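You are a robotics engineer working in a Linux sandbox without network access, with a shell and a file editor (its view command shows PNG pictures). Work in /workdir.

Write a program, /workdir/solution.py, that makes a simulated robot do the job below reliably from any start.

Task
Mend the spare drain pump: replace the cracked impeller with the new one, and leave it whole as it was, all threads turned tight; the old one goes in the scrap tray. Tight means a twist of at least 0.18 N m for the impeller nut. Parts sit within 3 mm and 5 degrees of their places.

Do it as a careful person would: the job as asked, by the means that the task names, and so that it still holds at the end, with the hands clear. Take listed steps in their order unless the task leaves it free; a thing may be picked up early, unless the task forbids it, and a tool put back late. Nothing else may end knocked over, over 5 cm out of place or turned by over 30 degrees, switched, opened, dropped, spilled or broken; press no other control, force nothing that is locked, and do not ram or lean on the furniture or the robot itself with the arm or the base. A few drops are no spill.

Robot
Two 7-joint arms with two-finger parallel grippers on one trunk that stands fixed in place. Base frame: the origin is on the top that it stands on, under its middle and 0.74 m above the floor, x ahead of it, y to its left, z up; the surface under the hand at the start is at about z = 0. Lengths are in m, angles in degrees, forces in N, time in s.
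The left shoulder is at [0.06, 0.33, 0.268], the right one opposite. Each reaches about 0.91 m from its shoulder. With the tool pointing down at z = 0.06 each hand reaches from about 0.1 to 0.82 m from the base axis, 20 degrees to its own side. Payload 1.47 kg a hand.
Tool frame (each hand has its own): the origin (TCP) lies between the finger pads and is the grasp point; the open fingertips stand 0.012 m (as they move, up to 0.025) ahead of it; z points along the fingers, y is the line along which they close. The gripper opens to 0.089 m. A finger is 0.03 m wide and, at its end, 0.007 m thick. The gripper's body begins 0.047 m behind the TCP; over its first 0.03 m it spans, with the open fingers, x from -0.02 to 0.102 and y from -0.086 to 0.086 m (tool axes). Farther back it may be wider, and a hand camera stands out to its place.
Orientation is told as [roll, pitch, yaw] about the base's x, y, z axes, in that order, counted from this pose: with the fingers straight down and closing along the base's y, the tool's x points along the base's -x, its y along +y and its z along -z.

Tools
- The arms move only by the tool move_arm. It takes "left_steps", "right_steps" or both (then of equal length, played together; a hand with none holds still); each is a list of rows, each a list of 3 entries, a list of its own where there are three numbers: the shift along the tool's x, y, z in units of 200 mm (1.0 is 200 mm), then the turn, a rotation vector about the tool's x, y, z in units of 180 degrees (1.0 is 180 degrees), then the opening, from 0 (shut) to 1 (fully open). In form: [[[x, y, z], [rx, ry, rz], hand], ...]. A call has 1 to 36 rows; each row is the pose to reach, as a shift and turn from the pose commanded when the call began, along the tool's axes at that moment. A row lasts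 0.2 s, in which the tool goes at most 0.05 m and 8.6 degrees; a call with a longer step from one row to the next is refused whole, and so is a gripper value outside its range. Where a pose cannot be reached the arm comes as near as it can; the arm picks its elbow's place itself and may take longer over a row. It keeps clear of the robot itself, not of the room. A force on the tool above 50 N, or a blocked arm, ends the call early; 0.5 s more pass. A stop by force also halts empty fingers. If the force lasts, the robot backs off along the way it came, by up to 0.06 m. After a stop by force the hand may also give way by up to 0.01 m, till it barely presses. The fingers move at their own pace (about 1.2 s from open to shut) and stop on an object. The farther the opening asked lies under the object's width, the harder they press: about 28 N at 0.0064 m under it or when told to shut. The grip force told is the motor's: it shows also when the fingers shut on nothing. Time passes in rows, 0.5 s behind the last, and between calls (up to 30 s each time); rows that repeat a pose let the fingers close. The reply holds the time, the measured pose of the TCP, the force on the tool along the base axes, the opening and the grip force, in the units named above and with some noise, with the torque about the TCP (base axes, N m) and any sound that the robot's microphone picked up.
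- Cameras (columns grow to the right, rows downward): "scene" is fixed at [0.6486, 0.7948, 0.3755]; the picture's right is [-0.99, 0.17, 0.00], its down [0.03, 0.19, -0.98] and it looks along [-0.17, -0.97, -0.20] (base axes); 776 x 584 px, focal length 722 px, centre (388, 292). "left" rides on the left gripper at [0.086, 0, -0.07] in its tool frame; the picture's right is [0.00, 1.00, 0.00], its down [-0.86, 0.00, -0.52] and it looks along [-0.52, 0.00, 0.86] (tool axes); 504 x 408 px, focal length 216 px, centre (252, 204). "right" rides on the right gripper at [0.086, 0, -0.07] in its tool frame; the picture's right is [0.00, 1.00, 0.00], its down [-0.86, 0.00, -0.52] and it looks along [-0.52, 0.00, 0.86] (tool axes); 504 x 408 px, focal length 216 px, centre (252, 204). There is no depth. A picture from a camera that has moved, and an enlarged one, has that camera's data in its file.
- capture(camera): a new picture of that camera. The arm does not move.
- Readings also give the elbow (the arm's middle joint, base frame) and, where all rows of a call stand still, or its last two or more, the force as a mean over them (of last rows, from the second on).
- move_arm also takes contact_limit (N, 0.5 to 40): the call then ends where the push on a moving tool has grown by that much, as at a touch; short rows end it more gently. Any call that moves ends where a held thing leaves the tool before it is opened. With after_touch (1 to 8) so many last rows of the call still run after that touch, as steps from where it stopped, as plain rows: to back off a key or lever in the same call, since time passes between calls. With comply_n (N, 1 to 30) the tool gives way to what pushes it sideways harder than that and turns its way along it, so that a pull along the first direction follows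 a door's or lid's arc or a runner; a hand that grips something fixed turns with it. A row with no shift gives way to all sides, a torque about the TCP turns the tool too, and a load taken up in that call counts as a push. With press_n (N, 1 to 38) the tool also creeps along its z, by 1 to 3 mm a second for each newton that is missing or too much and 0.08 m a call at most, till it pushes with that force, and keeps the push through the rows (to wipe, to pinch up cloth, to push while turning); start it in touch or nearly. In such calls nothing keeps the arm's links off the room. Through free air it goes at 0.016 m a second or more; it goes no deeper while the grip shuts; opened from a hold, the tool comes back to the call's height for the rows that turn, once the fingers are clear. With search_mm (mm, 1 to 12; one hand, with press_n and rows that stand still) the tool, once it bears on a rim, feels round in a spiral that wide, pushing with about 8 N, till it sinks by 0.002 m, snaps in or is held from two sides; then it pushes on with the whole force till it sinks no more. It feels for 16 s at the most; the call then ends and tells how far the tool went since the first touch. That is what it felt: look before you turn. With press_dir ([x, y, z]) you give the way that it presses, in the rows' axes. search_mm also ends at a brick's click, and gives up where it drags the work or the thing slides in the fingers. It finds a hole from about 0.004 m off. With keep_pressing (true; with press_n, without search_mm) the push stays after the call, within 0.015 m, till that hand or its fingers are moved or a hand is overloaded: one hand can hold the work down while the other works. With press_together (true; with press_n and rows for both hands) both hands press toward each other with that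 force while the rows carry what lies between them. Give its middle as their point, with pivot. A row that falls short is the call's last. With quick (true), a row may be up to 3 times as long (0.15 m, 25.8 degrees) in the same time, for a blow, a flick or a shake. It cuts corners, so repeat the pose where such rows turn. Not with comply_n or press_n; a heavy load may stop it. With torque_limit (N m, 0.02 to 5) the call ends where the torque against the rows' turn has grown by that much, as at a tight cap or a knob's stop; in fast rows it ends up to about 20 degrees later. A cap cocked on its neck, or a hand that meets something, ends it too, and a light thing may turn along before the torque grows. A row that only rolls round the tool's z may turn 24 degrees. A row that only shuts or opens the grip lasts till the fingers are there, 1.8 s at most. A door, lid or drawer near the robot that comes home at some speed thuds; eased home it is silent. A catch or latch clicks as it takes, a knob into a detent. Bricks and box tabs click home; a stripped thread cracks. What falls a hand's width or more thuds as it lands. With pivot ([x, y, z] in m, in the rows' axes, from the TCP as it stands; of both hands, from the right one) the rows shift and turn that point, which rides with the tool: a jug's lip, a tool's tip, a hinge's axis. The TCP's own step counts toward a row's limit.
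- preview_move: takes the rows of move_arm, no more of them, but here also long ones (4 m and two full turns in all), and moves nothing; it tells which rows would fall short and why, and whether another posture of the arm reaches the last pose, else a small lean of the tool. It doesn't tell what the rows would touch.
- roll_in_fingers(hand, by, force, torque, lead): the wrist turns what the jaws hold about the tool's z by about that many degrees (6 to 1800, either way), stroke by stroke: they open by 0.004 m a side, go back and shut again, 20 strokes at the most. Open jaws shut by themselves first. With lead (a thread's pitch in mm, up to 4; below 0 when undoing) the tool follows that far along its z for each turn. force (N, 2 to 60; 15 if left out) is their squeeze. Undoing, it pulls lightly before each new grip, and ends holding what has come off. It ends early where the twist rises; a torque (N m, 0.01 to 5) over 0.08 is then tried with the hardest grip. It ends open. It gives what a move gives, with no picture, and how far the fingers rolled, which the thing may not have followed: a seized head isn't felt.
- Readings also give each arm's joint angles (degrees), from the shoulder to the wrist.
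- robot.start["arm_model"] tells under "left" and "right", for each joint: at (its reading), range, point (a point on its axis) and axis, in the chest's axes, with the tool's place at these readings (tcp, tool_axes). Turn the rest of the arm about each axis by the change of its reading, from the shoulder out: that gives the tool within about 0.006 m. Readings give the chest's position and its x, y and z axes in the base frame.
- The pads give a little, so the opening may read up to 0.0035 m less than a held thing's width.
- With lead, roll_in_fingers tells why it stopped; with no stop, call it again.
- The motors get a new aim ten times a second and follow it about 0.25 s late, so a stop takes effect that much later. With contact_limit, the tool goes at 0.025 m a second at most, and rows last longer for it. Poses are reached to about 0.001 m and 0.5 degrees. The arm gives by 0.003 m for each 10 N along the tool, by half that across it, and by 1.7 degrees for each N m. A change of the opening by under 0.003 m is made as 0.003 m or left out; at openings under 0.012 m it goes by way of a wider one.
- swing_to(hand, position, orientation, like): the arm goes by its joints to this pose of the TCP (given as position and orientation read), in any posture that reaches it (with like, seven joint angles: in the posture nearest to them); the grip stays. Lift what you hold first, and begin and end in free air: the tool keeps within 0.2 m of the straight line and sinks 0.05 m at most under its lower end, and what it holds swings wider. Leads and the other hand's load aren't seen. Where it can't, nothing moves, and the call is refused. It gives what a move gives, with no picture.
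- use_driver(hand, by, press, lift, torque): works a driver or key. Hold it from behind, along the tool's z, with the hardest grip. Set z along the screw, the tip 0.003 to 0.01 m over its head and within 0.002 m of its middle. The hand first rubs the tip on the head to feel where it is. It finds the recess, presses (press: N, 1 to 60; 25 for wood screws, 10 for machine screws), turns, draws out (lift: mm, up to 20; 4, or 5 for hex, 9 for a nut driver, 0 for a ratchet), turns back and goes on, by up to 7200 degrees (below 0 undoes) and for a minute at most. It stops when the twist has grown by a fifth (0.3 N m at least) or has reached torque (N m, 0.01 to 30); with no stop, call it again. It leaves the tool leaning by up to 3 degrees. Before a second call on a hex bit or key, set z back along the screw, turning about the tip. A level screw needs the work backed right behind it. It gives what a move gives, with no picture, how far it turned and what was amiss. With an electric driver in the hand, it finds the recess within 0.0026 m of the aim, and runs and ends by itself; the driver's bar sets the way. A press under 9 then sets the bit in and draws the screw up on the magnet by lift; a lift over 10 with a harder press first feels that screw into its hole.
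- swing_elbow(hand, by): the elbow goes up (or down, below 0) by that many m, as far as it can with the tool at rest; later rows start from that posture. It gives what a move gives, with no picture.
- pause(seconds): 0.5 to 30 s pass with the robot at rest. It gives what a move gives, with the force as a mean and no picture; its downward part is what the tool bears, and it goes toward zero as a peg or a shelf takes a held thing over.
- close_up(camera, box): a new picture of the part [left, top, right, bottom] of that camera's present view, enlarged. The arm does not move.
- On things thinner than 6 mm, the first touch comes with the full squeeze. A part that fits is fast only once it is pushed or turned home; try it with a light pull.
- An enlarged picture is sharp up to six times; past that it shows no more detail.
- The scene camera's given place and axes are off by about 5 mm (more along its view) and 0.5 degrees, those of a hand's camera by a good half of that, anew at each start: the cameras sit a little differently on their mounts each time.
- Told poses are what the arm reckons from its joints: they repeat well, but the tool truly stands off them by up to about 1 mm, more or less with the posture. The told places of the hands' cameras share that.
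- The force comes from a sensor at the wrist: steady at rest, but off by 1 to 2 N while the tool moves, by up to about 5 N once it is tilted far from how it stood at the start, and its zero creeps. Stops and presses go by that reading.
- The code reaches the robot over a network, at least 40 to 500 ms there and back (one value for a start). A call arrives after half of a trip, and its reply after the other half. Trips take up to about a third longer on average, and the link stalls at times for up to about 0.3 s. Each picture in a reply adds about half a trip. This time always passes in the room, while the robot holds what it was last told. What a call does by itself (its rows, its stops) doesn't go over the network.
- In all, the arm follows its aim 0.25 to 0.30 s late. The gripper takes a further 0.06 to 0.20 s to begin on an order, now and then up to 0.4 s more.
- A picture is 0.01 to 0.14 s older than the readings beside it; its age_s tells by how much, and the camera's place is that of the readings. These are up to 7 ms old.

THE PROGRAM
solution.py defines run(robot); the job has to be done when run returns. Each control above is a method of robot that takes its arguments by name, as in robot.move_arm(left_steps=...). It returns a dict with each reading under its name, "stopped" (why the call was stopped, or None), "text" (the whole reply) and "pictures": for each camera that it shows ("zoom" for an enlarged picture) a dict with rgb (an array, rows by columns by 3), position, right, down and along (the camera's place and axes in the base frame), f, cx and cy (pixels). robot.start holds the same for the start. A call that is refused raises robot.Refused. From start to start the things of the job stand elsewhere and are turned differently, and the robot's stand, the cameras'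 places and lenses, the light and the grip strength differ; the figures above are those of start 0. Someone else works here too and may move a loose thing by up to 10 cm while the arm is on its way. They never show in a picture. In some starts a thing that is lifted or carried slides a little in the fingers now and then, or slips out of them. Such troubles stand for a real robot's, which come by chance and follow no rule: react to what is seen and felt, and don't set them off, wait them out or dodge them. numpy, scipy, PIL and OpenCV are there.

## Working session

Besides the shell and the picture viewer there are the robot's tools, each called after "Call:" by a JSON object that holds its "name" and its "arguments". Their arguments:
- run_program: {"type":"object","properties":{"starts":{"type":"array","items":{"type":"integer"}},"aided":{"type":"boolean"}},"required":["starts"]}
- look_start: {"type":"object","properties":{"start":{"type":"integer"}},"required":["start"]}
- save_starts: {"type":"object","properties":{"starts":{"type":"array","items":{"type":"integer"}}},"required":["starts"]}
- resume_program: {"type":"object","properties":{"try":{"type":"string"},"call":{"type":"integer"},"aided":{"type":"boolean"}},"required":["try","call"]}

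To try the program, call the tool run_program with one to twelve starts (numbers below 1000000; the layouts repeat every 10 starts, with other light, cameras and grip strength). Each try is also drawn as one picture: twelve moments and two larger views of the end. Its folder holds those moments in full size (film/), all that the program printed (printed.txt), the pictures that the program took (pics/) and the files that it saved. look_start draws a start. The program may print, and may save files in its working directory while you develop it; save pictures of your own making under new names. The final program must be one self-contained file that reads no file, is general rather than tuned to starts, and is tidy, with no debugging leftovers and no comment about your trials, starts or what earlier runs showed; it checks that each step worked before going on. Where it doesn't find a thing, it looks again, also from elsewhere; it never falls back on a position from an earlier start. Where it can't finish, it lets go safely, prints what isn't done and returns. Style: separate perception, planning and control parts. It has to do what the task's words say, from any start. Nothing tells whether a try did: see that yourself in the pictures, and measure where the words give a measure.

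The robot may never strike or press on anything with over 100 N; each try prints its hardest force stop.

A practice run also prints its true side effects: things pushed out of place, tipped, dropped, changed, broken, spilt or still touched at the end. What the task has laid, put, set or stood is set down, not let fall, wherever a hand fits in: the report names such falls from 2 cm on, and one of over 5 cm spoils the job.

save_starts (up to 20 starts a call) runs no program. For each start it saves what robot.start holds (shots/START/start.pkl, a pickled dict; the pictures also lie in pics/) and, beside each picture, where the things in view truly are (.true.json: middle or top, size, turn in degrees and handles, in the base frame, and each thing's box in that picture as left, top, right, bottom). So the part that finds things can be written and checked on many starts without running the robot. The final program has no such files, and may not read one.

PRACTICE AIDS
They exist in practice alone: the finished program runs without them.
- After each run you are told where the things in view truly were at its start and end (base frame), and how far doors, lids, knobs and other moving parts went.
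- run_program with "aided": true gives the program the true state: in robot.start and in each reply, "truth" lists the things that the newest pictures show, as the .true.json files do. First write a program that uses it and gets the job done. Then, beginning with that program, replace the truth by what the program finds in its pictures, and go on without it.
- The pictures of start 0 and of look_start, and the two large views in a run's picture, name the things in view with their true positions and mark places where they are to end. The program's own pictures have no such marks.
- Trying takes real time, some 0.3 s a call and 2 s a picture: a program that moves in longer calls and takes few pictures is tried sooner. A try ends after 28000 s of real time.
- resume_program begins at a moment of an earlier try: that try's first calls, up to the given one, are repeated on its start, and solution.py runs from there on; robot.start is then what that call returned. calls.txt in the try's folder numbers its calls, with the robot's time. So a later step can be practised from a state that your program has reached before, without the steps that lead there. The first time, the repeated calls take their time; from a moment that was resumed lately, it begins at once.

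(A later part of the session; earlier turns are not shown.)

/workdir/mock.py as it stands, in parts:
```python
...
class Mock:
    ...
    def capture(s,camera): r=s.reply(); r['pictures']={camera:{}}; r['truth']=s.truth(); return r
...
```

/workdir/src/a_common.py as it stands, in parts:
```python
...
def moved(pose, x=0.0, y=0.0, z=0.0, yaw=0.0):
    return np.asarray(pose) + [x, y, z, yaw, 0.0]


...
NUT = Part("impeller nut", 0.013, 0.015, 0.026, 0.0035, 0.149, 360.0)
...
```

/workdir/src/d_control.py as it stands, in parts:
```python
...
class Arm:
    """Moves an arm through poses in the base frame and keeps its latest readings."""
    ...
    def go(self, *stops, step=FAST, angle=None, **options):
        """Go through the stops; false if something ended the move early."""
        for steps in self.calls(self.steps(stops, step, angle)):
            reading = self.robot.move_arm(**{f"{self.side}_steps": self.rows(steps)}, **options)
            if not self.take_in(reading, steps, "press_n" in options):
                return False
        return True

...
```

```bash
cd /workdir && ls runs/019_start7 runs/019_start7/pics | head -70 | tr '\n' ' '; for s in 1 2 3 4 8 9; do echo "--- $s"; awk '/=== fit_nut/,/=== fit_plate/' runs/019_start$s/printed.txt | grep -v "^      " | sed -e 's/ q [-0-9 ]* ez [0-9.]*//' -e 's/<[^ ]*//' -e 's/stopped in row \([0-9]*\) (left hand): the \([a-z]*\).*/STOP \1 \2/' | grep -E "run_down|tighten|Trouble|lower|ease" | cut -c1-150 | head -22; done
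```

```text
runs/019_start7: calls.txt film film.png pics printed.txt solution.py views.pkl  runs/019_start7/pics: 000_left.json 000_left.png 000_right.json 000_right.png 000_scene.json 000_scene.png 001_left.json 001_left.png 003_left.json 003_left.png 006_left.json 006_left.png 008_left.json 008_left.png 009_right.json 009_right.png 012_right.json 012_right.png 014_right.json 014_right.png 017_right.json 017_right.png 022_zoom.json 022_zoom.png 026_zoom.json 026_zoom.png 030_zoom.json 030_zoom.png 035_zoom.json 035_zoom.png 040_zoom.json 040_zoom.png 047_zoom.json 047_zoom.png 051_zoom.json 051_zoom.png 060_zoom.json 060_zoom.png 063_zoom.json 063_zoom.png 068_zoom.json 068_zoom.png 072_zoom.json 072_zoom.png 076_zoom.json 076_zoom.png 083_zoom.json 083_zoom.png 087_zoom.json 087_zoom.png 097_zoom.json 097_zoom.png 132_zoom.json 132_zoom.png 136_zoom.json 136_zoom.png 143_zoom.json 143_zoom.png 149_zoom.json 149_zoom.png --- 1
174 350.7 l lower 11 contact=4 p 0.1295 0.0805 0.1832 o -0.2 -0.1 105.7 F -0.1 0.0 -0.1 Tz 0.01 w 0.0253 | STOP 10 force
175 352.1 l run_down_nut 7 press_n=4 torque_=0.1 p 0.1296 0.0806 0.1832 o -0.2 0.1 102.6 F -0.1 -0.5 -0.2 Tz 0.02 w 0.0253 | STOP 3 torque
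177 359.5 l run_down_nut 12 press_n=4 torque_=0.1 p 0.1301 0.0796 0.1819 o -0.2 0.0 -14.5 F -1.0 -1.7 3.3 Tz 0.02 w 0.0253 | 
179 368.8 l run_down_nut 12 press_n=4 torque_=0.1 p 0.1292 0.08 0.1799 o -0.3 0.0 -14.5 F -0.8 -1.2 3.1 Tz 0.02 w 0.0253 | 
181 375.0 l run_down_nut 12 press_n=4 torque_=0.1 p 0.1306 0.0802 0.1784 o -0.1 0.4 -140.0 F 0.6 0.0 0.2 Tz 0.03 w 0.0253 | STOP 3 torque
182 376.8 l tighten_nut 4 p 0.1307 0.0802 0.1784 o 0.0 0.1 -142.8 F 3.1 -1.1 -0.6 Tz 0.03 w 0.0253 | 
183 378.6 l tighten_nut 4 p 0.1307 0.0802 0.1784 o -0.1 0.2 -145.9 F 2.6 -0.9 -0.7 Tz 0.01 w 0.0253 | 
184 380.4 l tighten_nut 4 p 0.1307 0.0801 0.1784 o 0.0 0.2 -149.0 F 3.3 -0.1 -0.2 Tz 0.03 w 0.0253 | 
185 382.1 l tighten_nut 4 p 0.1308 0.0801 0.1783 o 0.0 0.0 -151.9 F 2.8 -0.4 -0.6 Tz 0.03 w 0.0253 | 
186 383.9 l tighten_nut 4 p 0.1308 0.08 0.1783 o 0.0 0.1 -154.8 F 3.4 -1.1 -0.4 Tz 0.03 w 0.0253 | 
187 385.7 l tighten_nut 4 p 0.1308 0.08 0.1783 o 0.0 0.2 -157.8 F 3.7 -0.6 -0.8 Tz 0.03 w 0.0253 | 
188 387.6 l tighten_nut 4 p 0.1309 0.0799 0.1783 o 0.0 -0.1 -160.9 F 2.6 0.2 -0.4 Tz -0.02 w 0.0253 | 
189 389.4 l tighten_nut 4 p 0.1309 0.0798 0.1783 o 0.0 0.1 -164.0 F 2.7 -0.5 -0.5 Tz 0.02 w 0.0253 | 
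190 391.2 l tighten_nut 4 p 0.1309 0.0798 0.1782 o 0.0 0.0 -166.8 F 2.4 -0.2 -0.4 Tz 0.03 w 0.0253 | 
191 393.0 l tighten_nut 4 p 0.1309 0.0797 0.1782 o -0.1 0.1 -170.2 F 3.8 -3.3 -0.3 Tz 0.04 w 0.0253 | 
192 394.8 l tighten_nut 4 p 0.1309 0.0797 0.1782 o 0.0 0.1 -173.0 F 3.8 -3.4 -0.3 Tz 0.04 w 0.0253 | 
193 396.5 l tighten_nut 4 p 0.1311 0.0795 0.1782 o -0.1 0.0 -175.8 F 3.3 -3.8 -0.6 Tz 0.04 w 0.0253 | 
194 398.3 l tighten_nut 4 p 0.1311 0.0794 0.1782 o -0.1 0.1 -179.0 F 3.6 -3.6 -0.3 Tz 0.04 w 0.0253 | 
195 400.1 l tighten_nut 4 p 0.131 0.0794 0.1782 o 0.0 0.1 177.9 F 3.6 -3.6 -0.5 Tz 0.01 w 0.0253 | 
196 401.9 l tighten_nut 4 p 0.131 0.0793 0.1782 o 0.0 0.1 174.9 F 2.6 -2.9 -0.6 Tz 0.04 w 0.0253 | 
197 403.7 l tighten_nut 4 p 0.131 0.0793 0.1781 o 0.0 0.0 172.2 F 3.1 -2.9 -0.6 Tz 0.04 w 0.0253 | 
198 405.4 l tighten_nut 4 p 0.131 0.0792 0.1781 o 0.0 0.1 169.1 F 3.8 -2.8 -0.6 Tz 0.02 w 0.0253 | 
--- 2
179 333.8 l lower 11 contact=4 p 0.13 0.0798 0.1836 o -0.1 -0.1 105.7 F 0.2 0.5 0.6 Tz 0.01 w 0.0253 | STOP 11 force
180 335.1 l run_down_nut 7 press_n=4 torque_=0.1 p 0.1299 0.0798 0.1836 o 0.0 0.0 98.4 F 0.3 0.1 0.4 Tz 0.04 w 0.0253 | STOP 3 torque
182 342.4 l run_down_nut 12 press_n=4 torque_=0.1 p 0.1298 0.0805 0.1827 o 0.2 0.1 -14.4 F -2.4 4.7 4.0 Tz 0.03 w 0.0253 | 
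184 350.0 l run_down_nut 12 press_n=4 torque_=0.1 p 0.1295 0.0807 0.182 o -0.1 -0.2 134.0 F -0.1 0.7 0.3 Tz 0.03 w 0.0253 | STOP 7 torque
185 351.6 l tighten_nut 4 p 0.1295 0.0807 0.182 o -0.2 -0.1 130.9 F -2.2 2.4 1.5 Tz 0.03 w 0.0253 | 
186 353.2 l tighten_nut 4 p 0.1295 0.0807 0.1819 o -0.2 -0.1 128.0 F -2.3 2.1 1.4 Tz 0.02 w 0.0253 | 
187 354.8 l tighten_nut 4 p 0.1295 0.0806 0.1819 o -0.3 -0.3 125.2 F -1.4 3.0 1.3 Tz 0.02 w 0.0253 | 
188 356.4 l tighten_nut 4 p 0.1295 0.0807 0.1819 o -0.2 -0.1 122.0 F -1.8 2.5 1.4 Tz 0.03 w 0.0253 | 
189 358.0 l tighten_nut 4 p 0.1296 0.0806 0.1819 o -0.1 -0.3 119.0 F -2.2 1.9 1.3 Tz 0.03 w 0.0253 | 
190 359.6 l tighten_nut 4 p 0.1296 0.0806 0.1819 o -0.2 -0.1 116.0 F -1.9 2.6 1.7 Tz 0.03 w 0.0253 | 
191 361.2 l tighten_nut 4 p 0.1296 0.0806 0.1818 o -0.1 -0.1 113.0 F -2.1 2.6 1.7 Tz 0.03 w 0.0253 | 
192 362.8 l tighten_nut 4 p 0.1296 0.0805 0.1818 o -0.1 -0.3 110.0 F -2.3 2.8 1.4 Tz 0.03 w 0.0253 | 
193 364.4 l tighten_nut 4 p 0.1297 0.0806 0.1818 o -0.1 -0.1 107.1 F -2.4 2.5 1.8 Tz 0.02 w 0.0253 | 
194 365.9 l tighten_nut 4 p 0.1297 0.0805 0.1818 o -0.1 -0.3 104.0 F -2.1 3.2 1.6 Tz 0.02 w 0.0253 | 
195 367.5 l tighten_nut 4 p 0.1296 0.0806 0.1818 o -0.2 -0.2 100.8 F -1.8 3.1 2.0 Tz 0.01 w 0.0253 | 
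196 369.1 l tighten_nut 4 p 0.1296 0.0806 0.1818 o -0.2 -0.2 98.1 F -2.6 2.8 1.9 Tz 0.02 w 0.0253 | 
197 370.7 l tighten_nut 4 p 0.1297 0.0805 0.1818 o 0.0 -0.3 94.9 F -2.2 2.9 1.8 Tz 0.03 w 0.0253 | 
198 372.3 l tighten_nut 4 p 0.1297 0.0806 0.1818 o -0.1 -0.2 91.9 F -1.7 2.9 1.8 Tz 0.02 w 0.0253 | 
199 373.9 l tighten_nut 4 p 0.1297 0.0805 0.1818 o 0.1 -0.3 89.1 F -2.3 3.2 1.7 Tz 0.03 w 0.0253 | 
200 375.5 l tighten_nut 4 p 0.1297 0.0806 0.1818 o 0.1 -0.1 86.1 F -2.0 2.9 1.9 Tz 0.02 w 0.0253 | 
201 377.1 l tighten_nut 4 p 0.1298 0.0806 0.1818 o 0.1 0.0 83.1 F -2.2 2.6 1.7 Tz 0.02 w 0.0253 | 
202 378.7 l tighten_nut 4 p 0.1298 0.0806 0.1818 o 0.2 -0.1 80.1 F -1.9 2.9 1.6 Tz 0.03 w 0.0253 | 
--- 3
184 292.0 l lower 11 contact=4 p 0.1301 0.0805 0.1829 o -0.1 0.1 105.7 F -0.6 -0.2 0.2 Tz 0.01 w 0.0251 | STOP 10 force
185 294.0 l run_down_nut 7 press_n=4 torque_=0.1 p 0.1306 0.0797 0.1826 o 0.0 -0.1 -14.5 F -2.0 -2.0 1.9 Tz 0.02 w 0.0251 | 
187 302.5 l run_down_nut 12 press_n=4 torque_=0.1 p 0.13 0.0798 0.1813 o -0.2 -0.1 -14.3 F 1.4 -2.0 3.7 Tz 0.04 w 0.0251 | 
189 311.6 l run_down_nut 12 press_n=4 torque_=0.1 p 0.1298 0.0798 0.1798 o 0.1 0.1 -14.6 F -1.4 -0.6 4.4 Tz 0.03 w 0.0251 | 
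191 320.1 l run_down_nut 12 press_n=4 torque_=0.1 p 0.1299 0.0798 0.1784 o -0.1 -0.1 -14.0 F 1.3 -1.2 4.1 Tz 0.03 w 0.0251 | 
193 329.0 l run_down_nut 12 press_n=4 torque_=0.1 p 0.1296 0.0798 0.1776 o 0.0 0.2 -14.6 F -2.7 -0.1 4.6 Tz 0.03 w 0.0251 | 
195 337.1 l run_down_nut 12 press_n=4 torque_=0.1 p 0.1293 0.0799 0.1764 o -0.1 0.0 -14.2 F -2.3 0.3 4.0 Tz 0.03 w 0.0251 | 
197 345.7 l run_down_nut 12 press_n=4 torque_=0.1 p 0.1296 0.08 0.1746 o 0.1 -0.1 -14.3 F -3.5 -2.5 5.4 Tz 0.05 w 0.0248 | 
199 351.6 l run_down_nut 12 press_n=4 torque_=0.1 p 0.1308 0.0801 0.1742 o -0.1 0.0 -138.1 F 0.6 -2.3 0.9 Tz 0.03 w 0.0248 | STOP 3 torque
200 353.1 l tighten_nut 4 p 0.1307 0.08 0.1742 o 0.1 0.3 -141.3 F 4.8 2.3 1.6 Tz 0.03 w 0.0248 | 
201 354.5 l tighten_nut 4 p 0.1306 0.08 0.1742 o 0.2 0.3 -144.1 F 4.4 1.5 1.4 Tz 0.03 w 0.0248 | 
202 355.9 l tighten_nut 4 p 0.1306 0.08 0.1741 o 0.2 0.4 -147.2 F 3.6 1.5 0.7 Tz 0.04 w 0.0248 | 
203 357.4 l tighten_nut 4 p 0.1306 0.0799 0.1742 o 0.1 0.5 -150.1 F 5.3 0.6 0.0 Tz 0.05 w 0.0248 | 
204 358.8 l tighten_nut 4 p 0.1306 0.0799 0.1741 o 0.0 0.4 -153.3 F 0.8 4.7 2.5 Tz -0.02 w 0.0248 | 
205 360.2 l tighten_nut 4 p 0.1306 0.0799 0.1741 o 0.0 0.4 -156.0 F 1.4 5.4 2.7 Tz 0.05 w 0.0248 | 
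206 361.7 l tighten_nut 4 p 0.1306 0.0798 0.1742 o 0.0 0.5 -159.0 F -1.1 2.9 2.3 Tz 0.0 w 0.0248 | 
207 363.1 l tighten_nut 4 p 0.1306 0.0799 0.1742 o 0.1 0.4 -162.1 F 3.3 -2.7 0.3 Tz 0.09 w 0.0248 | 
208 364.5 l tighten_nut 4 p 0.1306 0.0799 0.1742 o 0.0 0.3 -165.0 F 0.4 -1.9 0.2 Tz 0.06 w 0.0248 | 
209 366.0 l tighten_nut 4 p 0.1306 0.0799 0.1742 o 0.0 0.4 -168.3 F 2.9 -1.0 0.1 Tz -0.03 w 0.0248 | 
210 367.4 l tighten_nut 4 p 0.1306 0.0799 0.1742 o 0.0 0.3 -171.0 F 3.3 -2.9 0.2 Tz 0.07 w 0.0248 | 
211 368.8 l tighten_nut 4 p 0.1306 0.0798 0.1742 o 0.0 0.4 -174.2 F -0.2 2.1 1.6 Tz 0.02 w 0.0248 | 
212 370.3 l tighten_nut 4 p 0.1306 0.0798 0.1742 o -0.1 0.3 -177.2 F -0.7 2.2 1.4 Tz 0.06 w 0.0248 | 
--- 4
158 313.9 l lower 11 contact=4 p 0.13 0.0295 0.1829 o -0.1 0.0 103.2 F -0.4 0.6 0.0 Tz 0.0 w 0.0253 | STOP 10 force
159 316.6 l run_down_nut 7 press_n=4 torque_=0.1 p 0.1296 0.0303 0.1824 o 0.1 0.2 -16.7 F -3.7 2.6 3.0 Tz 0.03 w 0.0253 | 
161 326.4 l run_down_nut 12 press_n=4 torque_=0.1 p 0.1299 0.0302 0.1823 o 0.0 0.0 -17.0 F -3.5 5.4 3.3 Tz 0.02 w 0.0253 | 
163 335.5 l run_down_nut 12 press_n=4 torque_=0.1 p 0.1295 0.0302 0.1814 o 0.0 0.0 -17.1 F -1.6 4.6 4.9 Tz 0.03 w 0.0253 | 
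165 344.2 l run_down_nut 12 press_n=4 torque_=0.1 p 0.1302 0.0301 0.1801 o 0.0 0.1 -16.9 F -0.8 2.6 5.3 Tz 0.02 w 0.0253 | 
167 353.9 l run_down_nut 12 press_n=4 torque_=0.1 p 0.1295 0.0304 0.1799 o -0.2 0.1 -16.9 F 0.1 1.8 5.0 Tz 0.02 w 0.0253 | 
169 360.5 l run_down_nut 12 press_n=4 torque_=0.1 p 0.1303 0.0306 0.1785 o 0.2 0.2 -136.9 F 0.7 -0.2 0.7 Tz 0.01 w 0.0253 | STOP 2 torque
170 362.2 l tighten_nut 4 p 0.1303 0.0305 0.1785 o 0.2 0.1 -139.5 F 2.2 1.7 0.4 Tz 0.02 w 0.0253 | 
171 363.8 l tighten_nut 4 p 0.1303 0.0305 0.1785 o 0.2 0.2 -142.9 F 2.9 1.4 0.2 Tz 0.01 w 0.0253 | 
172 365.5 l tighten_nut 4 p 0.1303 0.0305 0.1785 o 0.2 0.1 -145.5 F 2.7 1.3 0.0 Tz 0.02 w 0.0253 | 
173 367.1 l tighten_nut 4 p 0.1303 0.0304 0.1784 o 0.2 0.1 -148.8 F 3.1 1.4 0.0 Tz 0.02 w 0.0253 | 
174 368.8 l tighten_nut 4 p 0.1303 0.0304 0.1784 o 0.0 0.2 -151.8 F 3.2 1.6 0.3 Tz 0.02 w 0.0253 | 
175 370.4 l tighten_nut 4 p 0.1303 0.0304 0.1784 o 0.0 0.1 -154.8 F 3.0 1.4 0.1 Tz 0.02 w 0.0253 | 
176 372.1 l tighten_nut 4 p 0.1303 0.0304 0.1784 o 0.0 0.1 -157.5 F 0.0 0.2 0.0 Tz 0.02 w 0.0253 | 
177 373.7 l tighten_nut 4 p 0.1303 0.0304 0.1784 o 0.0 0.1 -160.9 F 3.1 2.2 0.2 Tz 0.03 w 0.0253 | 
178 375.4 l tighten_nut 4 p 0.1303 0.0303 0.1784 o 0.0 0.1 -163.9 F 2.9 2.3 0.1 Tz 0.02 w 0.0253 | 
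179 377.1 l tighten_nut 4 p 0.1303 0.0303 0.1784 o 0.0 0.1 -166.7 F 2.4 1.9 0.4 Tz 0.02 w 0.0253 | 
180 378.7 l tighten_nut 4 p 0.1303 0.0303 0.1784 o 0.2 0.1 -169.7 F 3.1 2.1 0.4 Tz 0.01 w 0.0253 | 
181 380.3 l tighten_nut 4 p 0.1303 0.0303 0.1784 o 0.2 0.1 -172.8 F 3.5 2.6 0.8 Tz 0.02 w 0.0253 | 
182 382.0 l tighten_nut 4 p 0.1303 0.0303 0.1783 o 0.2 0.1 -175.6 F 3.2 2.1 0.4 Tz 0.02 w 0.0253 | 
183 383.6 l tighten_nut 4 p 0.1303 0.0302 0.1783 o 0.1 0.1 -179.2 F 2.8 2.5 -0.2 Tz 0.01 w 0.0253 | 
184 385.2 l tighten_nut 4 p 0.1303 0.0302 0.1783 o 0.1 0.1 178.1 F 3.0 2.1 0.2 Tz 0.01 w 0.0253 | 
--- 8
161 304.9 l lower 11 contact=4 p 0.1299 0.0303 0.1834 o 0.2 0.2 103.3 F 0.4 0.0 0.2 Tz 0.0 w 0.0252 | STOP 10 force
162 307.6 l run_down_nut 7 press_n=4 torque_=0.1 p 0.13 0.03 0.183 o 0.0 -0.2 -16.9 F 3.0 1.2 3.2 Tz 0.02 w 0.0252 | 
164 316.9 l run_down_nut 12 press_n=4 torque_=0.1 p 0.1299 0.03 0.1817 o 0.0 -0.1 -17.1 F 1.8 1.6 5.8 Tz 0.02 w 0.0252 | 
166 325.6 l run_down_nut 12 press_n=4 torque_=0.1 p 0.1293 0.0304 0.1805 o 0.0 -0.1 -16.5 F 1.1 -0.2 3.5 Tz 0.02 w 0.0252 | 
168 334.1 l run_down_nut 12 press_n=4 torque_=0.1 p 0.1293 0.0303 0.1791 o 0.1 0.1 -17.4 F -2.5 1.4 5.2 Tz 0.02 w 0.0252 | 
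170 342.9 l run_down_nut 12 press_n=4 torque_=0.1 p 0.1291 0.0304 0.1784 o -0.1 0.1 -17.3 F -4.4 2.9 4.2 Tz 0.03 w 0.0252 | 
172 352.1 l run_down_nut 12 press_n=4 torque_=0.1 p 0.1291 0.0303 0.1781 o -0.1 0.0 -17.2 F -4.3 4.2 6.5 Tz 0.03 w 0.0252 | 
174 361.0 l run_down_nut 12 press_n=4 torque_=0.1 p 0.1298 0.0303 0.1775 o -0.1 0.0 -16.9 F -2.9 0.3 3.3 Tz 0.03 w 0.0252 | 
176 369.8 l run_down_nut 12 press_n=4 torque_=0.1 p 0.1298 0.0302 0.177 o 0.2 -0.2 -17.0 F -0.5 0.3 3.1 Tz 0.0 w 0.0252 | 
178 377.9 l run_down_nut 12 press_n=4 torque_=0.1 p 0.1301 0.0302 0.1762 o 0.1 0.1 -16.7 F -1.6 4.4 4.1 Tz 0.03 w 0.0252 | 
180 385.0 l run_down_nut 12 press_n=4 torque_=0.1 p 0.13 0.0303 0.1762 o 0.1 0.2 -174.8 F 0.7 0.6 -0.1 Tz -0.02 w 0.0252 | STOP 5 torque
181 386.6 l tighten_nut 4 p 0.13 0.0303 0.1762 o 0.1 0.3 -177.6 F -0.1 -1.7 0.2 Tz -0.01 w 0.0252 | 
182 388.3 l tighten_nut 4 p 0.1302 0.0303 0.1761 o 0.1 -0.1 179.4 F 0.5 -0.8 0.1 Tz 0.03 w 0.0252 | 
183 389.9 l tighten_nut 4 p 0.1302 0.0302 0.1761 o 0.0 -0.1 176.4 F 0.7 1.4 1.5 Tz 0.03 w 0.0252 | 
184 391.5 l tighten_nut 4 p 0.1302 0.0302 0.1761 o 0.0 -0.2 173.1 F 0.1 -1.1 0.0 Tz 0.04 w 0.0252 | 
185 393.1 l tighten_nut 4 p 0.1302 0.0302 0.1761 o 0.0 -0.2 170.2 F 0.1 -1.4 0.0 Tz 0.0 w 0.0252 | 
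186 394.8 l tighten_nut 4 p 0.13 0.0302 0.1761 o -0.1 0.2 167.4 F 3.5 1.7 0.6 Tz 0.02 w 0.0252 | 
187 396.4 l tighten_nut 4 p 0.13 0.0302 0.1761 o -0.1 0.3 164.3 F 3.1 1.6 0.6 Tz 0.03 w 0.0252 | 
188 398.0 l tighten_nut 4 p 0.1299 0.0302 0.1761 o -0.1 0.4 161.2 F 3.4 1.6 0.4 Tz 0.04 w 0.0252 | 
189 399.6 l tighten_nut 4 p 0.1299 0.0302 0.1761 o -0.2 0.3 158.5 F 3.1 -0.1 -0.2 Tz 0.01 w 0.0252 | 
190 401.2 l tighten_nut 4 p 0.13 0.0302 0.1761 o -0.2 0.2 155.2 F 3.5 0.6 0.3 Tz 0.02 w 0.0252 | 
191 402.9 l tighten_nut 4 p 0.13 0.0302 0.1761 o -0.2 0.1 152.2 F 3.7 1.1 0.1 Tz 0.03 w 0.0252 | 
--- 9
179 362.9 l lower 11 contact=4 p 0.1301 0.0803 0.1831 o 0.3 -0.1 105.9 F 0.4 -0.3 0.2 Tz 0.02 w 0.0256 | STOP 11 force
180 365.6 l run_down_nut 7 press_n=4 torque_=0.1 p 0.1302 0.0799 0.1826 o 0.1 -0.3 -14.4 F 4.4 3.0 1.8 Tz 0.03 w 0.0256 | 
182 375.0 l run_down_nut 12 press_n=4 torque_=0.1 p 0.1298 0.0802 0.1821 o -0.1 -0.1 -14.3 F -0.5 0.6 2.7 Tz 0.04 w 0.0256 | 
184 383.5 l run_down_nut 12 press_n=4 torque_=0.1 p 0.1297 0.08 0.181 o 0.1 -0.1 -14.8 F 0.3 1.3 3.1 Tz 0.04 w 0.0256 | 
186 392.7 l run_down_nut 12 press_n=4 torque_=0.1 p 0.1298 0.08 0.1801 o 0.1 0.3 -14.5 F -0.2 2.9 5.4 Tz 0.03 w 0.0256 | 
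188 401.7 l run_down_nut 12 press_n=4 torque_=0.1 p 0.1294 0.0804 0.179 o -0.3 0.1 -14.0 F -4.6 -1.7 2.4 Tz 0.03 w 0.0256 | 
190 410.4 l run_down_nut 12 press_n=4 torque_=0.1 p 0.1301 0.0802 0.1773 o -0.3 -0.1 63.6 F -0.4 0.9 0.0 Tz -0.01 w 0.0256 | STOP 9 torque
191 412.2 l tighten_nut 4 p 0.1302 0.0802 0.1772 o 0.0 -0.1 60.8 F 0.4 -0.1 -0.1 Tz 0.04 w 0.0256 | 
192 413.9 l tighten_nut 4 p 0.1302 0.0801 0.1772 o 0.0 -0.1 57.8 F 0.3 0.2 0.0 Tz 0.02 w 0.0256 | 
193 415.7 l tighten_nut 4 p 0.1302 0.0801 0.1772 o 0.0 -0.1 54.7 F -0.1 0.0 0.1 Tz 0.03 w 0.0256 | 
194 417.4 l tighten_nut 4 p 0.1302 0.0801 0.1772 o 0.0 -0.2 51.5 F 0.2 0.0 0.1 Tz 0.02 w 0.0256 | 
195 419.1 l tighten_nut 4 p 0.1303 0.0802 0.1772 o 0.0 0.1 48.7 F 2.6 2.7 1.0 Tz 0.02 w 0.0256 | 
196 421.1 l tighten_nut 4 p 0.1303 0.0802 0.1771 o 0.0 0.3 45.6 F 0.8 1.6 0.6 Tz 0.03 w 0.0256 | 
197 422.8 l tighten_nut 4 p 0.1303 0.0801 0.1771 o 0.1 0.2 42.8 F 1.9 3.4 1.2 Tz 0.02 w 0.0256 | 
198 424.5 l tighten_nut 4 p 0.1303 0.0801 0.1771 o 0.2 0.0 39.8 F 2.1 3.1 1.2 Tz 0.03 w 0.0256 | 
199 426.2 l tighten_nut 4 p 0.1303 0.08 0.1771 o 0.2 -0.1 36.7 F 2.1 3.2 1.1 Tz 0.03 w 0.0256 | 
200 427.9 l tighten_nut 4 p 0.1303 0.08 0.177 o 0.3 -0.1 33.9 F 2.1 3.4 1.2 Tz 0.03 w 0.0256 | 
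201 429.6 l tighten_nut 4 p 0.1303 0.08 0.177 o 0.1 0.0 30.8 F 1.8 3.1 1.6 Tz 0.03 w 0.0256 | 
202 431.4 l tighten_nut 4 p 0.1303 0.08 0.177 o 0.2 0.0 27.6 F 1.5 3.3 1.2 Tz 0.02 w 0.0256 | 
203 433.1 l tighten_nut 4 p 0.1303 0.08 0.177 o 0.2 0.0 24.6 F 0.9 0.2 0.2 Tz 0.03 w 0.0256 | 
204 434.8 l tighten_nut 4 p 0.1302 0.08 0.177 o 0.1 -0.1 21.8 F 5.3 0.2 0.2 Tz 0.04 w 0.0256 | 
205 436.6 l tighten_nut 4 p 0.1302 0.08 0.1769 o 0.0 -0.1 18.7 F 4.4 -0.1 -0.2 Tz 0.04 w 0.0252 | 
```

```bash
cd /workdir && awk '/=== nut_off/,/=== scrap/' runs/019_start7/printed.txt | sed -e 's/ q [-0-9 ]* ez [0-9.]*//' -e 's/<[^ ]*//' | cut -c1-170; cat util.py sheet.py; nproc; free -g | head -2
```

```text
=== nut_off call 75 t 101.8
 77 106.2 l travel 15 p 0.1296 0.08 0.238 o 0.0 0.0 105.6 F 0.1 0.4 -0.3 Tz 0.0 w 0.0888 | 
 78 107.6 l raise_elbow 0 p 0.1307 0.0796 0.2379 o 0.2 0.1 105.8 F -0.2 0.3 -0.4 Tz -0.01 w 0.0888 |  left hand out of reach, approached as far as the arm can: row 1
      truth impeller nut [0.13, 0.08, 0.157] -90.0 tilt 0 [0.149, 0.164]
 80 110.0 l grip 3 p 0.1306 0.0797 0.202 o 0.2 0.0 105.8 F -0.1 0.4 -0.1 Tz 0.0 w 0.0479 | 
 81 111.9 l grip 6 contact=5 p 0.1301 0.0799 0.1768 o 0.2 0.0 105.8 F 0.0 0.1 -0.1 Tz 0.0 w 0.0479 | 
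 82 113.4 l grip 1 p 0.13 0.0801 0.1773 o 0.2 0.0 105.8 F -1.3 0.5 0.1 Tz 0.02 w 0.0252 | 
 83 115.6 l undo_nut 7 p 0.1301 0.0803 0.1776 o 0.2 -0.2 -134.3 F 0.7 -2.0 -5.5 Tz -0.01 w 0.0252 | 
 84 120.9 l regrip 14 p 0.1301 0.0801 0.1775 o 0.1 0.0 -14.6 F -2.1 -1.2 -0.1 Tz -0.03 w 0.0252 | 
 85 124.1 l undo_nut 12 p 0.1302 0.0803 0.178 o 0.1 -0.2 -134.3 F 0.3 -1.3 -6.0 Tz 0.02 w 0.0252 | 
 86 129.7 l regrip 14 p 0.1303 0.0801 0.1777 o 0.0 -0.1 -14.5 F -0.5 -0.9 -0.2 Tz -0.03 w 0.0252 | 
 87 132.8 l undo_nut 12 p 0.1301 0.0802 0.1785 o 0.2 -0.2 -134.5 F 1.0 -1.5 -4.0 Tz 0.01 w 0.0252 | 
 88 137.8 l regrip 14 p 0.1303 0.08 0.1792 o -0.1 0.0 -14.3 F 0.5 0.6 0.6 Tz -0.03 w 0.0252 | 
 89 140.9 l undo_nut 12 p 0.13 0.08 0.1799 o 0.1 -0.2 -134.3 F 0.7 -0.8 -6.5 Tz -0.01 w 0.0252 | 
 90 146.2 l regrip 14 p 0.1304 0.08 0.1795 o -0.1 -0.1 -14.1 F -0.1 -0.6 0.2 Tz -0.02 w 0.0252 | 
 91 149.4 l undo_nut 12 p 0.1299 0.08 0.1801 o 0.0 -0.2 -134.4 F 0.9 -2.8 -4.7 Tz -0.03 w 0.0252 | 
 92 154.3 l regrip 14 p 0.1298 0.0801 0.1799 o 0.0 0.0 -14.3 F 0.0 0.0 0.1 Tz -0.02 w 0.0252 | 
 93 157.5 l undo_nut 12 p 0.1304 0.0805 0.1805 o 0.1 -0.2 -134.5 F -0.5 -1.8 -5.4 Tz -0.03 w 0.0252 | 
 94 162.6 l regrip 14 p 0.1302 0.08 0.1812 o 0.2 0.1 -14.5 F -0.2 -0.2 0.0 Tz -0.02 w 0.0252 | 
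 95 165.8 l undo_nut 12 p 0.1302 0.0803 0.182 o 0.2 -0.1 -134.5 F 0.5 -1.0 -5.9 Tz 0.0 w 0.0252 | 
 96 170.9 l regrip 14 p 0.1302 0.0801 0.1816 o 0.1 -0.1 -14.5 F -0.3 0.1 -0.3 Tz -0.02 w 0.0252 | 
 97 174.1 l undo_nut 12 p 0.1302 0.0803 0.1822 o 0.1 0.0 -134.2 F 0.9 -1.3 -6.3 Tz -0.02 w 0.0252 | 
 98 179.2 l regrip 14 p 0.1303 0.0801 0.1825 o 0.1 0.2 -14.4 F 0.3 0.7 0.3 Tz -0.02 w 0.0252 | 
 99 182.4 l undo_nut 12 p 0.1302 0.0801 0.1831 o 0.1 0.2 -134.0 F 0.3 -0.8 -6.5 Tz -0.01 w 0.0252 | 
100 187.5 l regrip 14 p 0.1299 0.08 0.1824 o -0.1 0.2 -14.4 F 0.5 1.6 0.3 Tz -0.02 w 0.0252 | 
101 190.7 l undo_nut 12 p 0.1294 0.0799 0.1858 o -0.1 0.2 -134.1 F 0.0 0.2 -0.2 Tz 0.0 w 0.0252 | 
102 192.4 l undo_nut 5 contact=5 p 0.13 0.0796 0.1907 o -0.1 0.2 -134.3 F -0.1 0.2 -0.8 Tz 0.0 w 0.0252 | 
103 193.9 l lift 4 p 0.1298 0.0805 0.2076 o 0.4 -0.3 -134.3 F -0.1 0.2 -0.5 Tz 0.0 w 0.0252 | 
104 194.9 l lift 1 p 0.13 0.08 0.2315 o 0.0 0.1 -134.3 F -0.1 0.2 -0.5 Tz 0.0 w 0.0252 | 
      truth impeller nut [0.13, 0.08, 0.208] 31.0 tilt 0 [0.201, 0.216]
      hold [-0.0001  0.      0.031 ] -284.7 change [-0.0001  0.      0.0029] 0.9
107 201.5 l travel 16 p 0.4901 0.1947 0.0907 o 0.0 -0.1 162.6 F 0.0 0.3 -0.6 Tz 0.0 w 0.0252 | 
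      truth impeller nut [0.49, 0.194, 0.067] -32.0 tilt 0 [0.06, 0.075]
      hold [0.0002 0.0007 0.0312] -284.6 change [0.0002 0.0007 0.0002] 0.1
109 202.7 l set_down 1 p 0.4903 0.195 0.049 o 0.1 -0.1 162.6 F -0.3 0.0 -0.7 Tz 0.0 w 0.0252 | 
110 204.7 l lower 7 contact=4 p 0.4907 0.1952 0.0305 o 0.1 -0.1 162.6 F 0.3 0.3 0.1 Tz 0.0 w 0.0252 | stopped in row 7 (left hand): the force on the tool changed by as mu
111 206.5 l release 3 p 0.4894 0.1965 0.0911 o 0.0 0.1 162.5 F 0.0 0.3 -0.3 Tz 0.0 w 0.0484 | 
=== scrap_impeller call 111 t 206.5
import pickle, json, numpy as np, cv2
from PIL import Image
np.set_printoptions(precision=4,suppress=True,linewidth=150)
def start(s): return pickle.load(open(f'/workdir/shots/{s}/start.pkl','rb'))
def load(path):
    c=json.load(open(path.replace('.png','.json')))
    c={k:np.array(v) if isinstance(v,list) else v for k,v in c.items()}
    c['rgb']=np.array(Image.open(path).convert('RGB')); return c
def back(c,u,v,z):
    d=c['along']+c['right']*(u-c['cx'])/c['f']+c['down']*(v-c['cy'])/c['f']
    return c['position']+d*(z-c['position'][2])/d[2]
def proj(c,P):
    d=np.asarray(P)-c['position']; z=d@c['along']
    return np.stack([c['cx']+c['f']*(d@c['right'])/z,c['cy']+c['f']*(d@c['down'])/z],-1)
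def ortho(c,z,x0,x1,y0,y1,res):
    X,Y=np.meshgrid(np.arange(x1,x0,-res),np.arange(y1,y0,-res),indexing='ij')
    uv=proj(c,np.stack([X,Y,np.full_like(X,z)],-1)).astype(np.float32)-0.5
    return cv2.remap(c['rgb'],uv[...,0],uv[...,1],cv2.INTER_LINEAR)
def truth(s):
    th={}
    for c in ['scene','left','right']:
        for t in json.load(open(f'/workdir/shots/{s}/pics/000_{c}.true.json'))['things']: th[t['name']]=t
    return th
import sys
from PIL import Image, ImageDraw
def sheet(files,out,cols=3,scale=1.0):
    ims=[Image.open(f).convert('RGB') for f in files]
    w=int(max(i.width for i in ims)*scale);h=int(max(i.height for i in ims)*scale)
    rows=(len(ims)+cols-1)//cols
    S=Image.new('RGB',(w*cols,h*rows))
    for k,(i,f) in enumerate(zip(ims,files)):
        i=i.resize((int(i.width*scale),int(i.height*scale)),Image.LANCZOS)
        ImageDraw.Draw(i).text((3,3),'/'.join(f.split('/')[-3:]).replace('pics/',''),fill=(255,255,0))
        S.paste(i,((k%cols)*w,(k//cols)*h))
    S.save(out)
if __name__=='__main__':
    sheet(sys.argv[4:],sys.argv[1],int(sys.argv[2]),float(sys.argv[3]))
2
               total        used        free      shared  buff/cache   available
Mem:               3           0           3           0           0           3
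```

```bash
cd /workdir && grep -l "roll_in_fingers" runs/*/calls.txt; for f in $(grep -l "roll_in_fingers" runs/*/calls.txt); do grep "roll_in" $f | cut -c1-200 | head -5; d=$(dirname $f); grep -i -E "roll" $d/printed.txt | cut -c1-330 | head -8; done
```

```text
runs/009_start5/calls.txt
runs/010_start5/calls.txt
runs/011_start5/calls.txt
runs/014_start5/calls.txt
runs/015_start5/calls.txt
runs/016_start5/calls.txt
51 99.3 s roll_in_fingers
55 137.3 s roll_in_fingers
58 175.8 s roll_in_fingers
61 214.0 s roll_in_fingers
roll t 99.3 [0.1296, 0.0796, 0.1775] [-0.4, -0.4, -179.7] F [0.1, -0.2, -0.1] T [0.02, 0.01, 0.01] o 0.0391 0.1 q [32.7, -50.8, 37.9, 158.1, 30.7, 69.7, 47.2]  ['fingers rolled: -360.0', 'strokes: 4']
roll t 137.3 [0.1304, 0.0797, 0.1787] [-0.7, -0.3, -179.5] F [0.1, -0.1, 0.0] T [0.01, 0.01, 0.01] o 0.0384 0.0 q [34.7, -49.4, 36.1, 157.9, 28.6, 68.9, 49.0]  ['fingers rolled: -360.0', 'strokes: 4']
roll t 175.8 [0.131, 0.0793, 0.1795] [-1.4, -0.4, -179.2] F [0.2, -0.2, -0.2] T [0.01, 0.03, 0.02] o 0.0384 0.1 q [33.9, -48.9, 36.6, 157.2, 28.3, 69.4, 49.3]  ['fingers rolled: -360.0', 'strokes: 4']
roll t 214.0 [0.1297, 0.0792, 0.1808] [-1.8, -0.2, -178.8] F [0.3, 0.1, 0.0] T [-0.02, 0.04, 0.02] o 0.0384 0.1 q [33.4, -49.0, 37.3, 156.7, 28.3, 70.1, 49.9]  ['fingers rolled: -360.0', 'strokes: 4']
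51 99.3 s roll_in_fingers
55 137.3 s roll_in_fingers
58 175.8 s roll_in_fingers
61 214.0 s roll_in_fingers
65 283.6 s roll_in_fingers
roll t 283.6 [0.1301, 0.0802, 0.183] [-0.4, 0.2, -29.8] F [0.2, 0.1, 0.1] T [-0.03, 0.03, 0.01] o 0.0384 0.1 q [1.3, -80.8, 53.8, 153.9, 53.6, 96.8, 172.5]  ['fingers rolled: -870.0', 'strokes: 6']
51 99.3 s roll_in_fingers
55 137.3 s roll_in_fingers
58 175.8 s roll_in_fingers
61 214.0 s roll_in_fingers
65 283.6 s roll_in_fingers
51 99.3 s roll_in_fingers
55 137.3 s roll_in_fingers
58 175.8 s roll_in_fingers
61 214.0 s roll_in_fingers
65 283.6 s roll_in_fingers
51 99.3 s roll_in_fingers
55 137.3 s roll_in_fingers
58 175.8 s roll_in_fingers
61 214.0 s roll_in_fingers
65 283.6 s roll_in_fingers
51 99.3 s roll_in_fingers
55 137.3 s roll_in_fingers
58 175.8 s roll_in_fingers
61 214.0 s roll_in_fingers
65 283.6 s roll_in_fingers
```

```bash
cd /workdir && for s in 0 5 6; do echo "--- $s"; grep -n -B4 -A5 -m2 -E "slipped|left the tool|thud" runs/019_start$s/printed.txt | sed -e 's/ q [-0-9 ]* ez [0-9.]*//' -e 's/<[^ ]*//' | cut -c1-230; done
```

```text
--- 0
26- 35 53.4 r lift 5 p 0.4202 -0.1293 0.218 o 0.3 0.1 -150.8 F -0.4 -0.1 -1.3 Tz 0.01 w 0.0388 |  heard: pop
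27- 36 54.5 r lift 1 p 0.4194 -0.1303 0.242 o 0.0 0.0 -150.9 F -0.4 -0.3 -1.2 Tz 0.0 w 0.0388 | 
28-      truth strainer [0.42, -0.13, 0.207] 90.0 tilt 0 [0.183, 0.232]
29-      hold [0.0007 0.     0.059 ] 150.9 change [0.0007 0.     0.0009] -0.0
30: 39 59.9 r travel 11 p 0.4154 -0.3037 0.2421 o -0.1 0.0 -176.3 F -0.5 0.2 -0.2 Tz 0.0 w 0.0 | stopped in row 8 (right hand): the held thing left the tool; the commanded pose is now the measured one
31: 40 62.5 r check_grip 2 p 0.415 -0.3038 0.2826 o 0.1 -0.1 -176.7 F -0.3 0.1 -0.3 Tz 0.0 w 0.0887 |  heard: thud, thud
32-Trouble: the strainer slipped from the fingers.
33- 42 66.7 r travel 14 p 0.4159 -0.3041 0.1182 o 0.1 0.1 124.2 F -0.3 -0.2 0.0 Tz 0.0 w 0.0887 | 
34-      truth strainer [0.854, -0.271, -0.716] 70.0 tilt 180 [-0.74, -0.692]
35-Trouble: no fitting pose is in reach.
36-Trouble: no fitting pose is in reach.
--- 5
51- 65 76.8 l grip 3 p 0.1302 0.0803 0.1984 o 0.1 -0.2 65.8 F 0.1 -0.3 0.0 Tz 0.0 w 0.066 | 
52- 66 78.6 l grip 6 contact=5 p 0.1304 0.0799 0.1744 o -0.3 0.0 65.8 F 0.0 -0.2 0.3 Tz 0.01 w 0.066 | 
53- 67 80.6 l grip 1 p 0.1304 0.0799 0.1744 o -0.3 0.0 65.8 F 0.0 0.2 0.7 Tz -0.01 w 0.0437 | 
54- 68 82.3 l lift 5 p 0.1301 0.08 0.1898 o 0.1 -0.1 65.3 F 0.2 -0.2 -0.8 Tz 0.01 w 0.0437 | 
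55: 69 83.5 l lift 1 p 0.1297 0.08 0.2146 o -0.2 0.1 65.8 F 0.2 0.0 0.1 Tz 0.01 w 0.0279 | stopped in row 1 (left hand): the held thing left the tool; the commanded pose is now the measured one
56- 70 85.7 l check_grip 2 p 0.1304 0.0805 0.2545 o -0.2 0.2 65.8 F 0.1 -0.2 0.2 Tz 0.01 w 0.0887 | 
57:Trouble: the inlet plate slipped from the fingers.
58-Trouble: no fitting pose is in reach.
59-Trouble: no fitting pose is in reach.
60-Trouble: no fitting pose is in reach.
61-Trouble: no fitting pose is in reach.
62-=== withdraw call 70 t 85.7
--- 6
125-137 245.8 l lift 4 p 0.0119 -0.1787 0.0572 o 0.0 -0.5 164.5 F -0.3 0.1 0.1 Tz -0.01 w 0.0261 | 
126-138 246.7 l lift 1 p 0.0119 -0.1789 0.0813 o -0.1 0.2 164.5 F -0.7 0.0 1.0 Tz -0.01 w 0.0216 | 
127-      truth new impeller [0.014, -0.177, 0.012] 171.0 tilt 0 [0.0, 0.024]
128-      hold [ 0.0012 -0.0023  0.0813] -83.5 change [ 0.0012 -0.0023  0.0405] -2.9
129:141 247.8 l travel 17 p 0.0122 -0.179 0.0855 o 0.0 0.2 164.5 F -0.2 0.2 0.4 Tz -0.02 w 0.0 | stopped in row 1 (left hand): the held thing left the tool; the commanded pose is now the measured one
130-142 250.2 l check_grip 2 p 0.0118 -0.1787 0.1252 o 0.0 0.2 164.5 F -0.2 -0.1 0.1 Tz 0.0 w 0.0888 | 
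131:Trouble: the new impeller slipped from the fingers.
132-144 252.2 l travel 5 p 0.0138 -0.1772 0.1008 o -0.3 -0.1 164.7 F -0.2 0.3 0.2 Tz 0.0 w 0.0888 | 
133-      truth new impeller [0.014, -0.177, 0.012] 171.0 tilt 0 [0.0, 0.024]
134-146 254.6 l grip 3 p 0.0138 -0.1774 0.0644 o -0.1 -0.1 164.8 F -0.4 0.0 0.6 Tz 0.01 w 0.048 | 
135-147 256.8 l grip 7 contact=5 p 0.014 -0.1764 0.0412 o -0.1 -0.1 164.8 F -0.3 0.0 0.6 Tz 0.0 w 0.048 | 
136-148 258.5 l grip 1 p 0.0137 -0.1766 0.0413 o -0.1 -0.1 164.8 F -0.5 0.0 0.5 Tz 0.0 w 0.0255 | 
```

```bash
cd /workdir && cat > exp_tail.py <<'EOF'


def run(robot):
    arm = Arm(robot, "left")
    arm.opening = 0.0
    def show(tag):
        r = arm.reading
        print(tag, r['time_s'], r['left_position'], r['left_orientation'], r['left_wrist_force'], r['left_ft_torque'], r['left_opening'], r['left_finger_force'], r['stopped'], [l for l in r['text'].split('\n') if 'heard' in l])
    show('start')
    for k in range(10):
        arm.go(moved(arm.pose, yaw=-2), angle=1.0); show('slow')
    arm.go(moved(arm.pose, yaw=-20), angle=4.0); show('mid')
    arm.go(moved(arm.pose, yaw=-100)); show('fast')
    arm.go(arm.pose, arm.pose, 0.0, 0.0); show('still')
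    arm.go(NUT.width + 0.009); show('open')
    arm.go(0.0); show('shut')
    for k in range(8):
        arm.go(moved(arm.pose, yaw=1.5), angle=1.0); show('undo')
    r = robot.capture(camera='left')
    print([t for t in r['truth'] if 'nut' in t['name']])
EOF
cat src/a_common.py src/c_planning.py src/d_control.py exp_tail.py > solution.py; sed -n 180,186p runs/019_start7/calls.txt
```

```text
180 371.7 s move_arm
181 375.1 s move_arm
182 380.9 s move_arm
183 382.0 s move_arm
184 383.6 s move_arm
185 385.9 s move_arm
186 386.1 s close_up
```

Call:
{"name": "resume_program", "arguments": {"try": "019_start7", "call": 184, "aided": true}}

```text
start 7: the program ran to its end; ended at 416 s after 24 calls; force stops 0; side effects: pm nut is still touched; picture: runs/020_start7/film.png
truly, at the start (base frame, m): new impeller middle [0.071, -0.195, 0.012], turned -12.0 degrees; inlet plate middle [0.126, 0.08, 0.155], turned -90.0 degrees; pump strainer middle [0.13, 0.08, 0.168], turned -90.0 degrees; scrap tray inside top [0.205, -0.183, 0.004], turned -87.0 degrees; drain pump leaflet middle [0.438, -0.146, 0.133], turned -80.0 degrees; scrap tray middle [0.205, -0.183, 0.014], turned -87.0 degrees
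truly, at the end (base frame, m): new impeller middle [0.13, 0.08, 0.137], turned 86.0 degrees; inlet plate middle [0.418, 0.326, 0.013], turned 24.0 degrees; impeller nut middle [0.13, 0.08, 0.157], turned -94.0 degrees; pump strainer middle [0.341, 0.18, 0.024], turned -41.0 degrees; cracked impeller middle [0.206, -0.184, 0.016], turned -59.0 degrees; scrap tray inside top [0.205, -0.183, 0.004], turned -87.0 degrees; scrap tray middle [0.205, -0.183, 0.014], turned -87.0 degrees; drain pump leaflet middle [0.438, -0.146, 0.133], turned -80.0 degrees
18, -0.14, 0.36] 0.0252 27.7 None []
slow 387.6 [0.1299, 0.0801, 0.1735] [-0.1, 0.3, -144.4] [-0.4, 0.3, 0.0] [-0.03, -0.04, 0.35] 0.0255 27.8 None []
slow 388.9 [0.13, 0.0801, 0.1735] [-0.1, 0.3, -146.2] [-0.1, -0.2, -0.3] [0.11, 0.02, 0.27] 0.0255 27.4 None []
slow 390.2 [0.1299, 0.0801, 0.1735] [-0.1, 0.0, -148.4] [1.6, 1.8, -0.1] [0.01, -0.03, 0.26] 0.0255 28.2 None []
slow 391.6 [0.1299, 0.08, 0.1734] [-0.1, 0.0, -150.3] [-1.1, 2.0, 0.7] [-0.25, -0.15, 0.23] 0.0255 27.3 None []
slow 392.9 [0.13, 0.0801, 0.1734] [-0.1, 0.1, -152.5] [-0.2, 0.3, -0.1] [-0.11, -0.1, 0.35] 0.026 28.3 None []
slow 394.3 [0.13, 0.0801, 0.1735] [-0.1, 0.1, -154.4] [-0.5, 0.3, 0.5] [0.07, -0.03, 0.28] 0.026 27.5 None []
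slow 395.6 [0.13, 0.0801, 0.1736] [-0.1, 0.1, -156.3] [0.6, -0.9, -0.2] [0.12, 0.09, 0.24] 0.026 27.7 None []
slow 396.9 [0.1301, 0.0801, 0.1736] [-0.1, 0.2, -158.6] [0.0, 0.1, -0.3] [-0.1, -0.04, 0.3] 0.026 27.6 None []
mid 398.9 [0.1297, 0.0801, 0.1739] [-0.1, -0.1, -178.5] [-0.1, 0.5, -0.1] [-0.02, -0.03, 0.32] 0.0255 28.0 None []
fast 400.8 [0.1299, 0.0797, 0.1739] [-0.2, -0.1, 81.4] [2.5, 0.6, -0.4] [0.0, 0.03, 0.2] 0.026 27.6 None []
still 402.4 [0.1299, 0.0797, 0.1739] [-0.2, -0.1, 81.4] [2.6, 0.5, -0.1] [-0.03, -0.17, 0.1] 0.026 27.8 None []
open 403.7 [0.1299, 0.0796, 0.1738] [0.2, -0.5, 80.8] [-0.2, 0.1, -0.3] [-0.02, -0.02, 0.0] 0.0347 0.0 None []
shut 405.2 [0.13, 0.0796, 0.1739] [0.2, -0.5, 80.8] [-0.5, 1.2, 0.5] [-0.08, -0.06, -0.06] 0.026 27.8 None []
undo 406.6 [0.1299, 0.0797, 0.1739] [0.0, 0.3, 82.3] [0.1, 0.3, -0.3] [-0.09, -0.02, -0.23] 0.026 28.3 None []
undo 407.9 [0.13, 0.0798, 0.1739] [0.1, 0.1, 83.9] [0.4, -0.1, -0.1] [0.0, 0.02, -0.19] 0.026 27.9 None []
undo 409.2 [0.13, 0.08, 0.1739] [0.0, 0.3, 85.2] [2.9, -1.7, -0.4] [-0.05, -0.04, -0.16] 0.026 27.9 None []
undo 410.6 [0.13, 0.0798, 0.1738] [0.0, 0.3, 86.8] [0.5, -0.4, -0.3] [0.0, 0.02, -0.17] 0.026 27.6 None []
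undo 411.9 [0.13, 0.08, 0.1738] [0.2, 0.0, 88.6] [-0.2, 0.1, 0.1] [-0.02, 0.0, -0.18] 0.0255 28.0 None []
undo 413.2 [0.1301, 0.0799, 0.1738] [0.2, 0.1, 90.2] [-0.2, -0.2, -0.2] [-0.01, -0.03, -0.14] 0.0255 28.1 None []
undo 414.6 [0.1301, 0.0798, 0.1738] [0.2, 0.1, 91.4] [-0.2, 0.0, -0.1] [-0.02, -0.03, -0.16] 0.0255 27.9 None []
undo 415.9 [0.13, 0.08, 0.1738] [0.1, 0.1, 93.0] [0.0, 0.7, 0.4] [-0.06, 0.0, -0.1] 0.0255 28.4 None []
[{'name': 'impeller nut', 'centre': [0.13, 0.08, 0.157], 'size': [0.026, 0.026, 0.015], 'yaw': -94.0, 'tilt': 0, 'foot_top_z': [0.149, 0.164]}]
```

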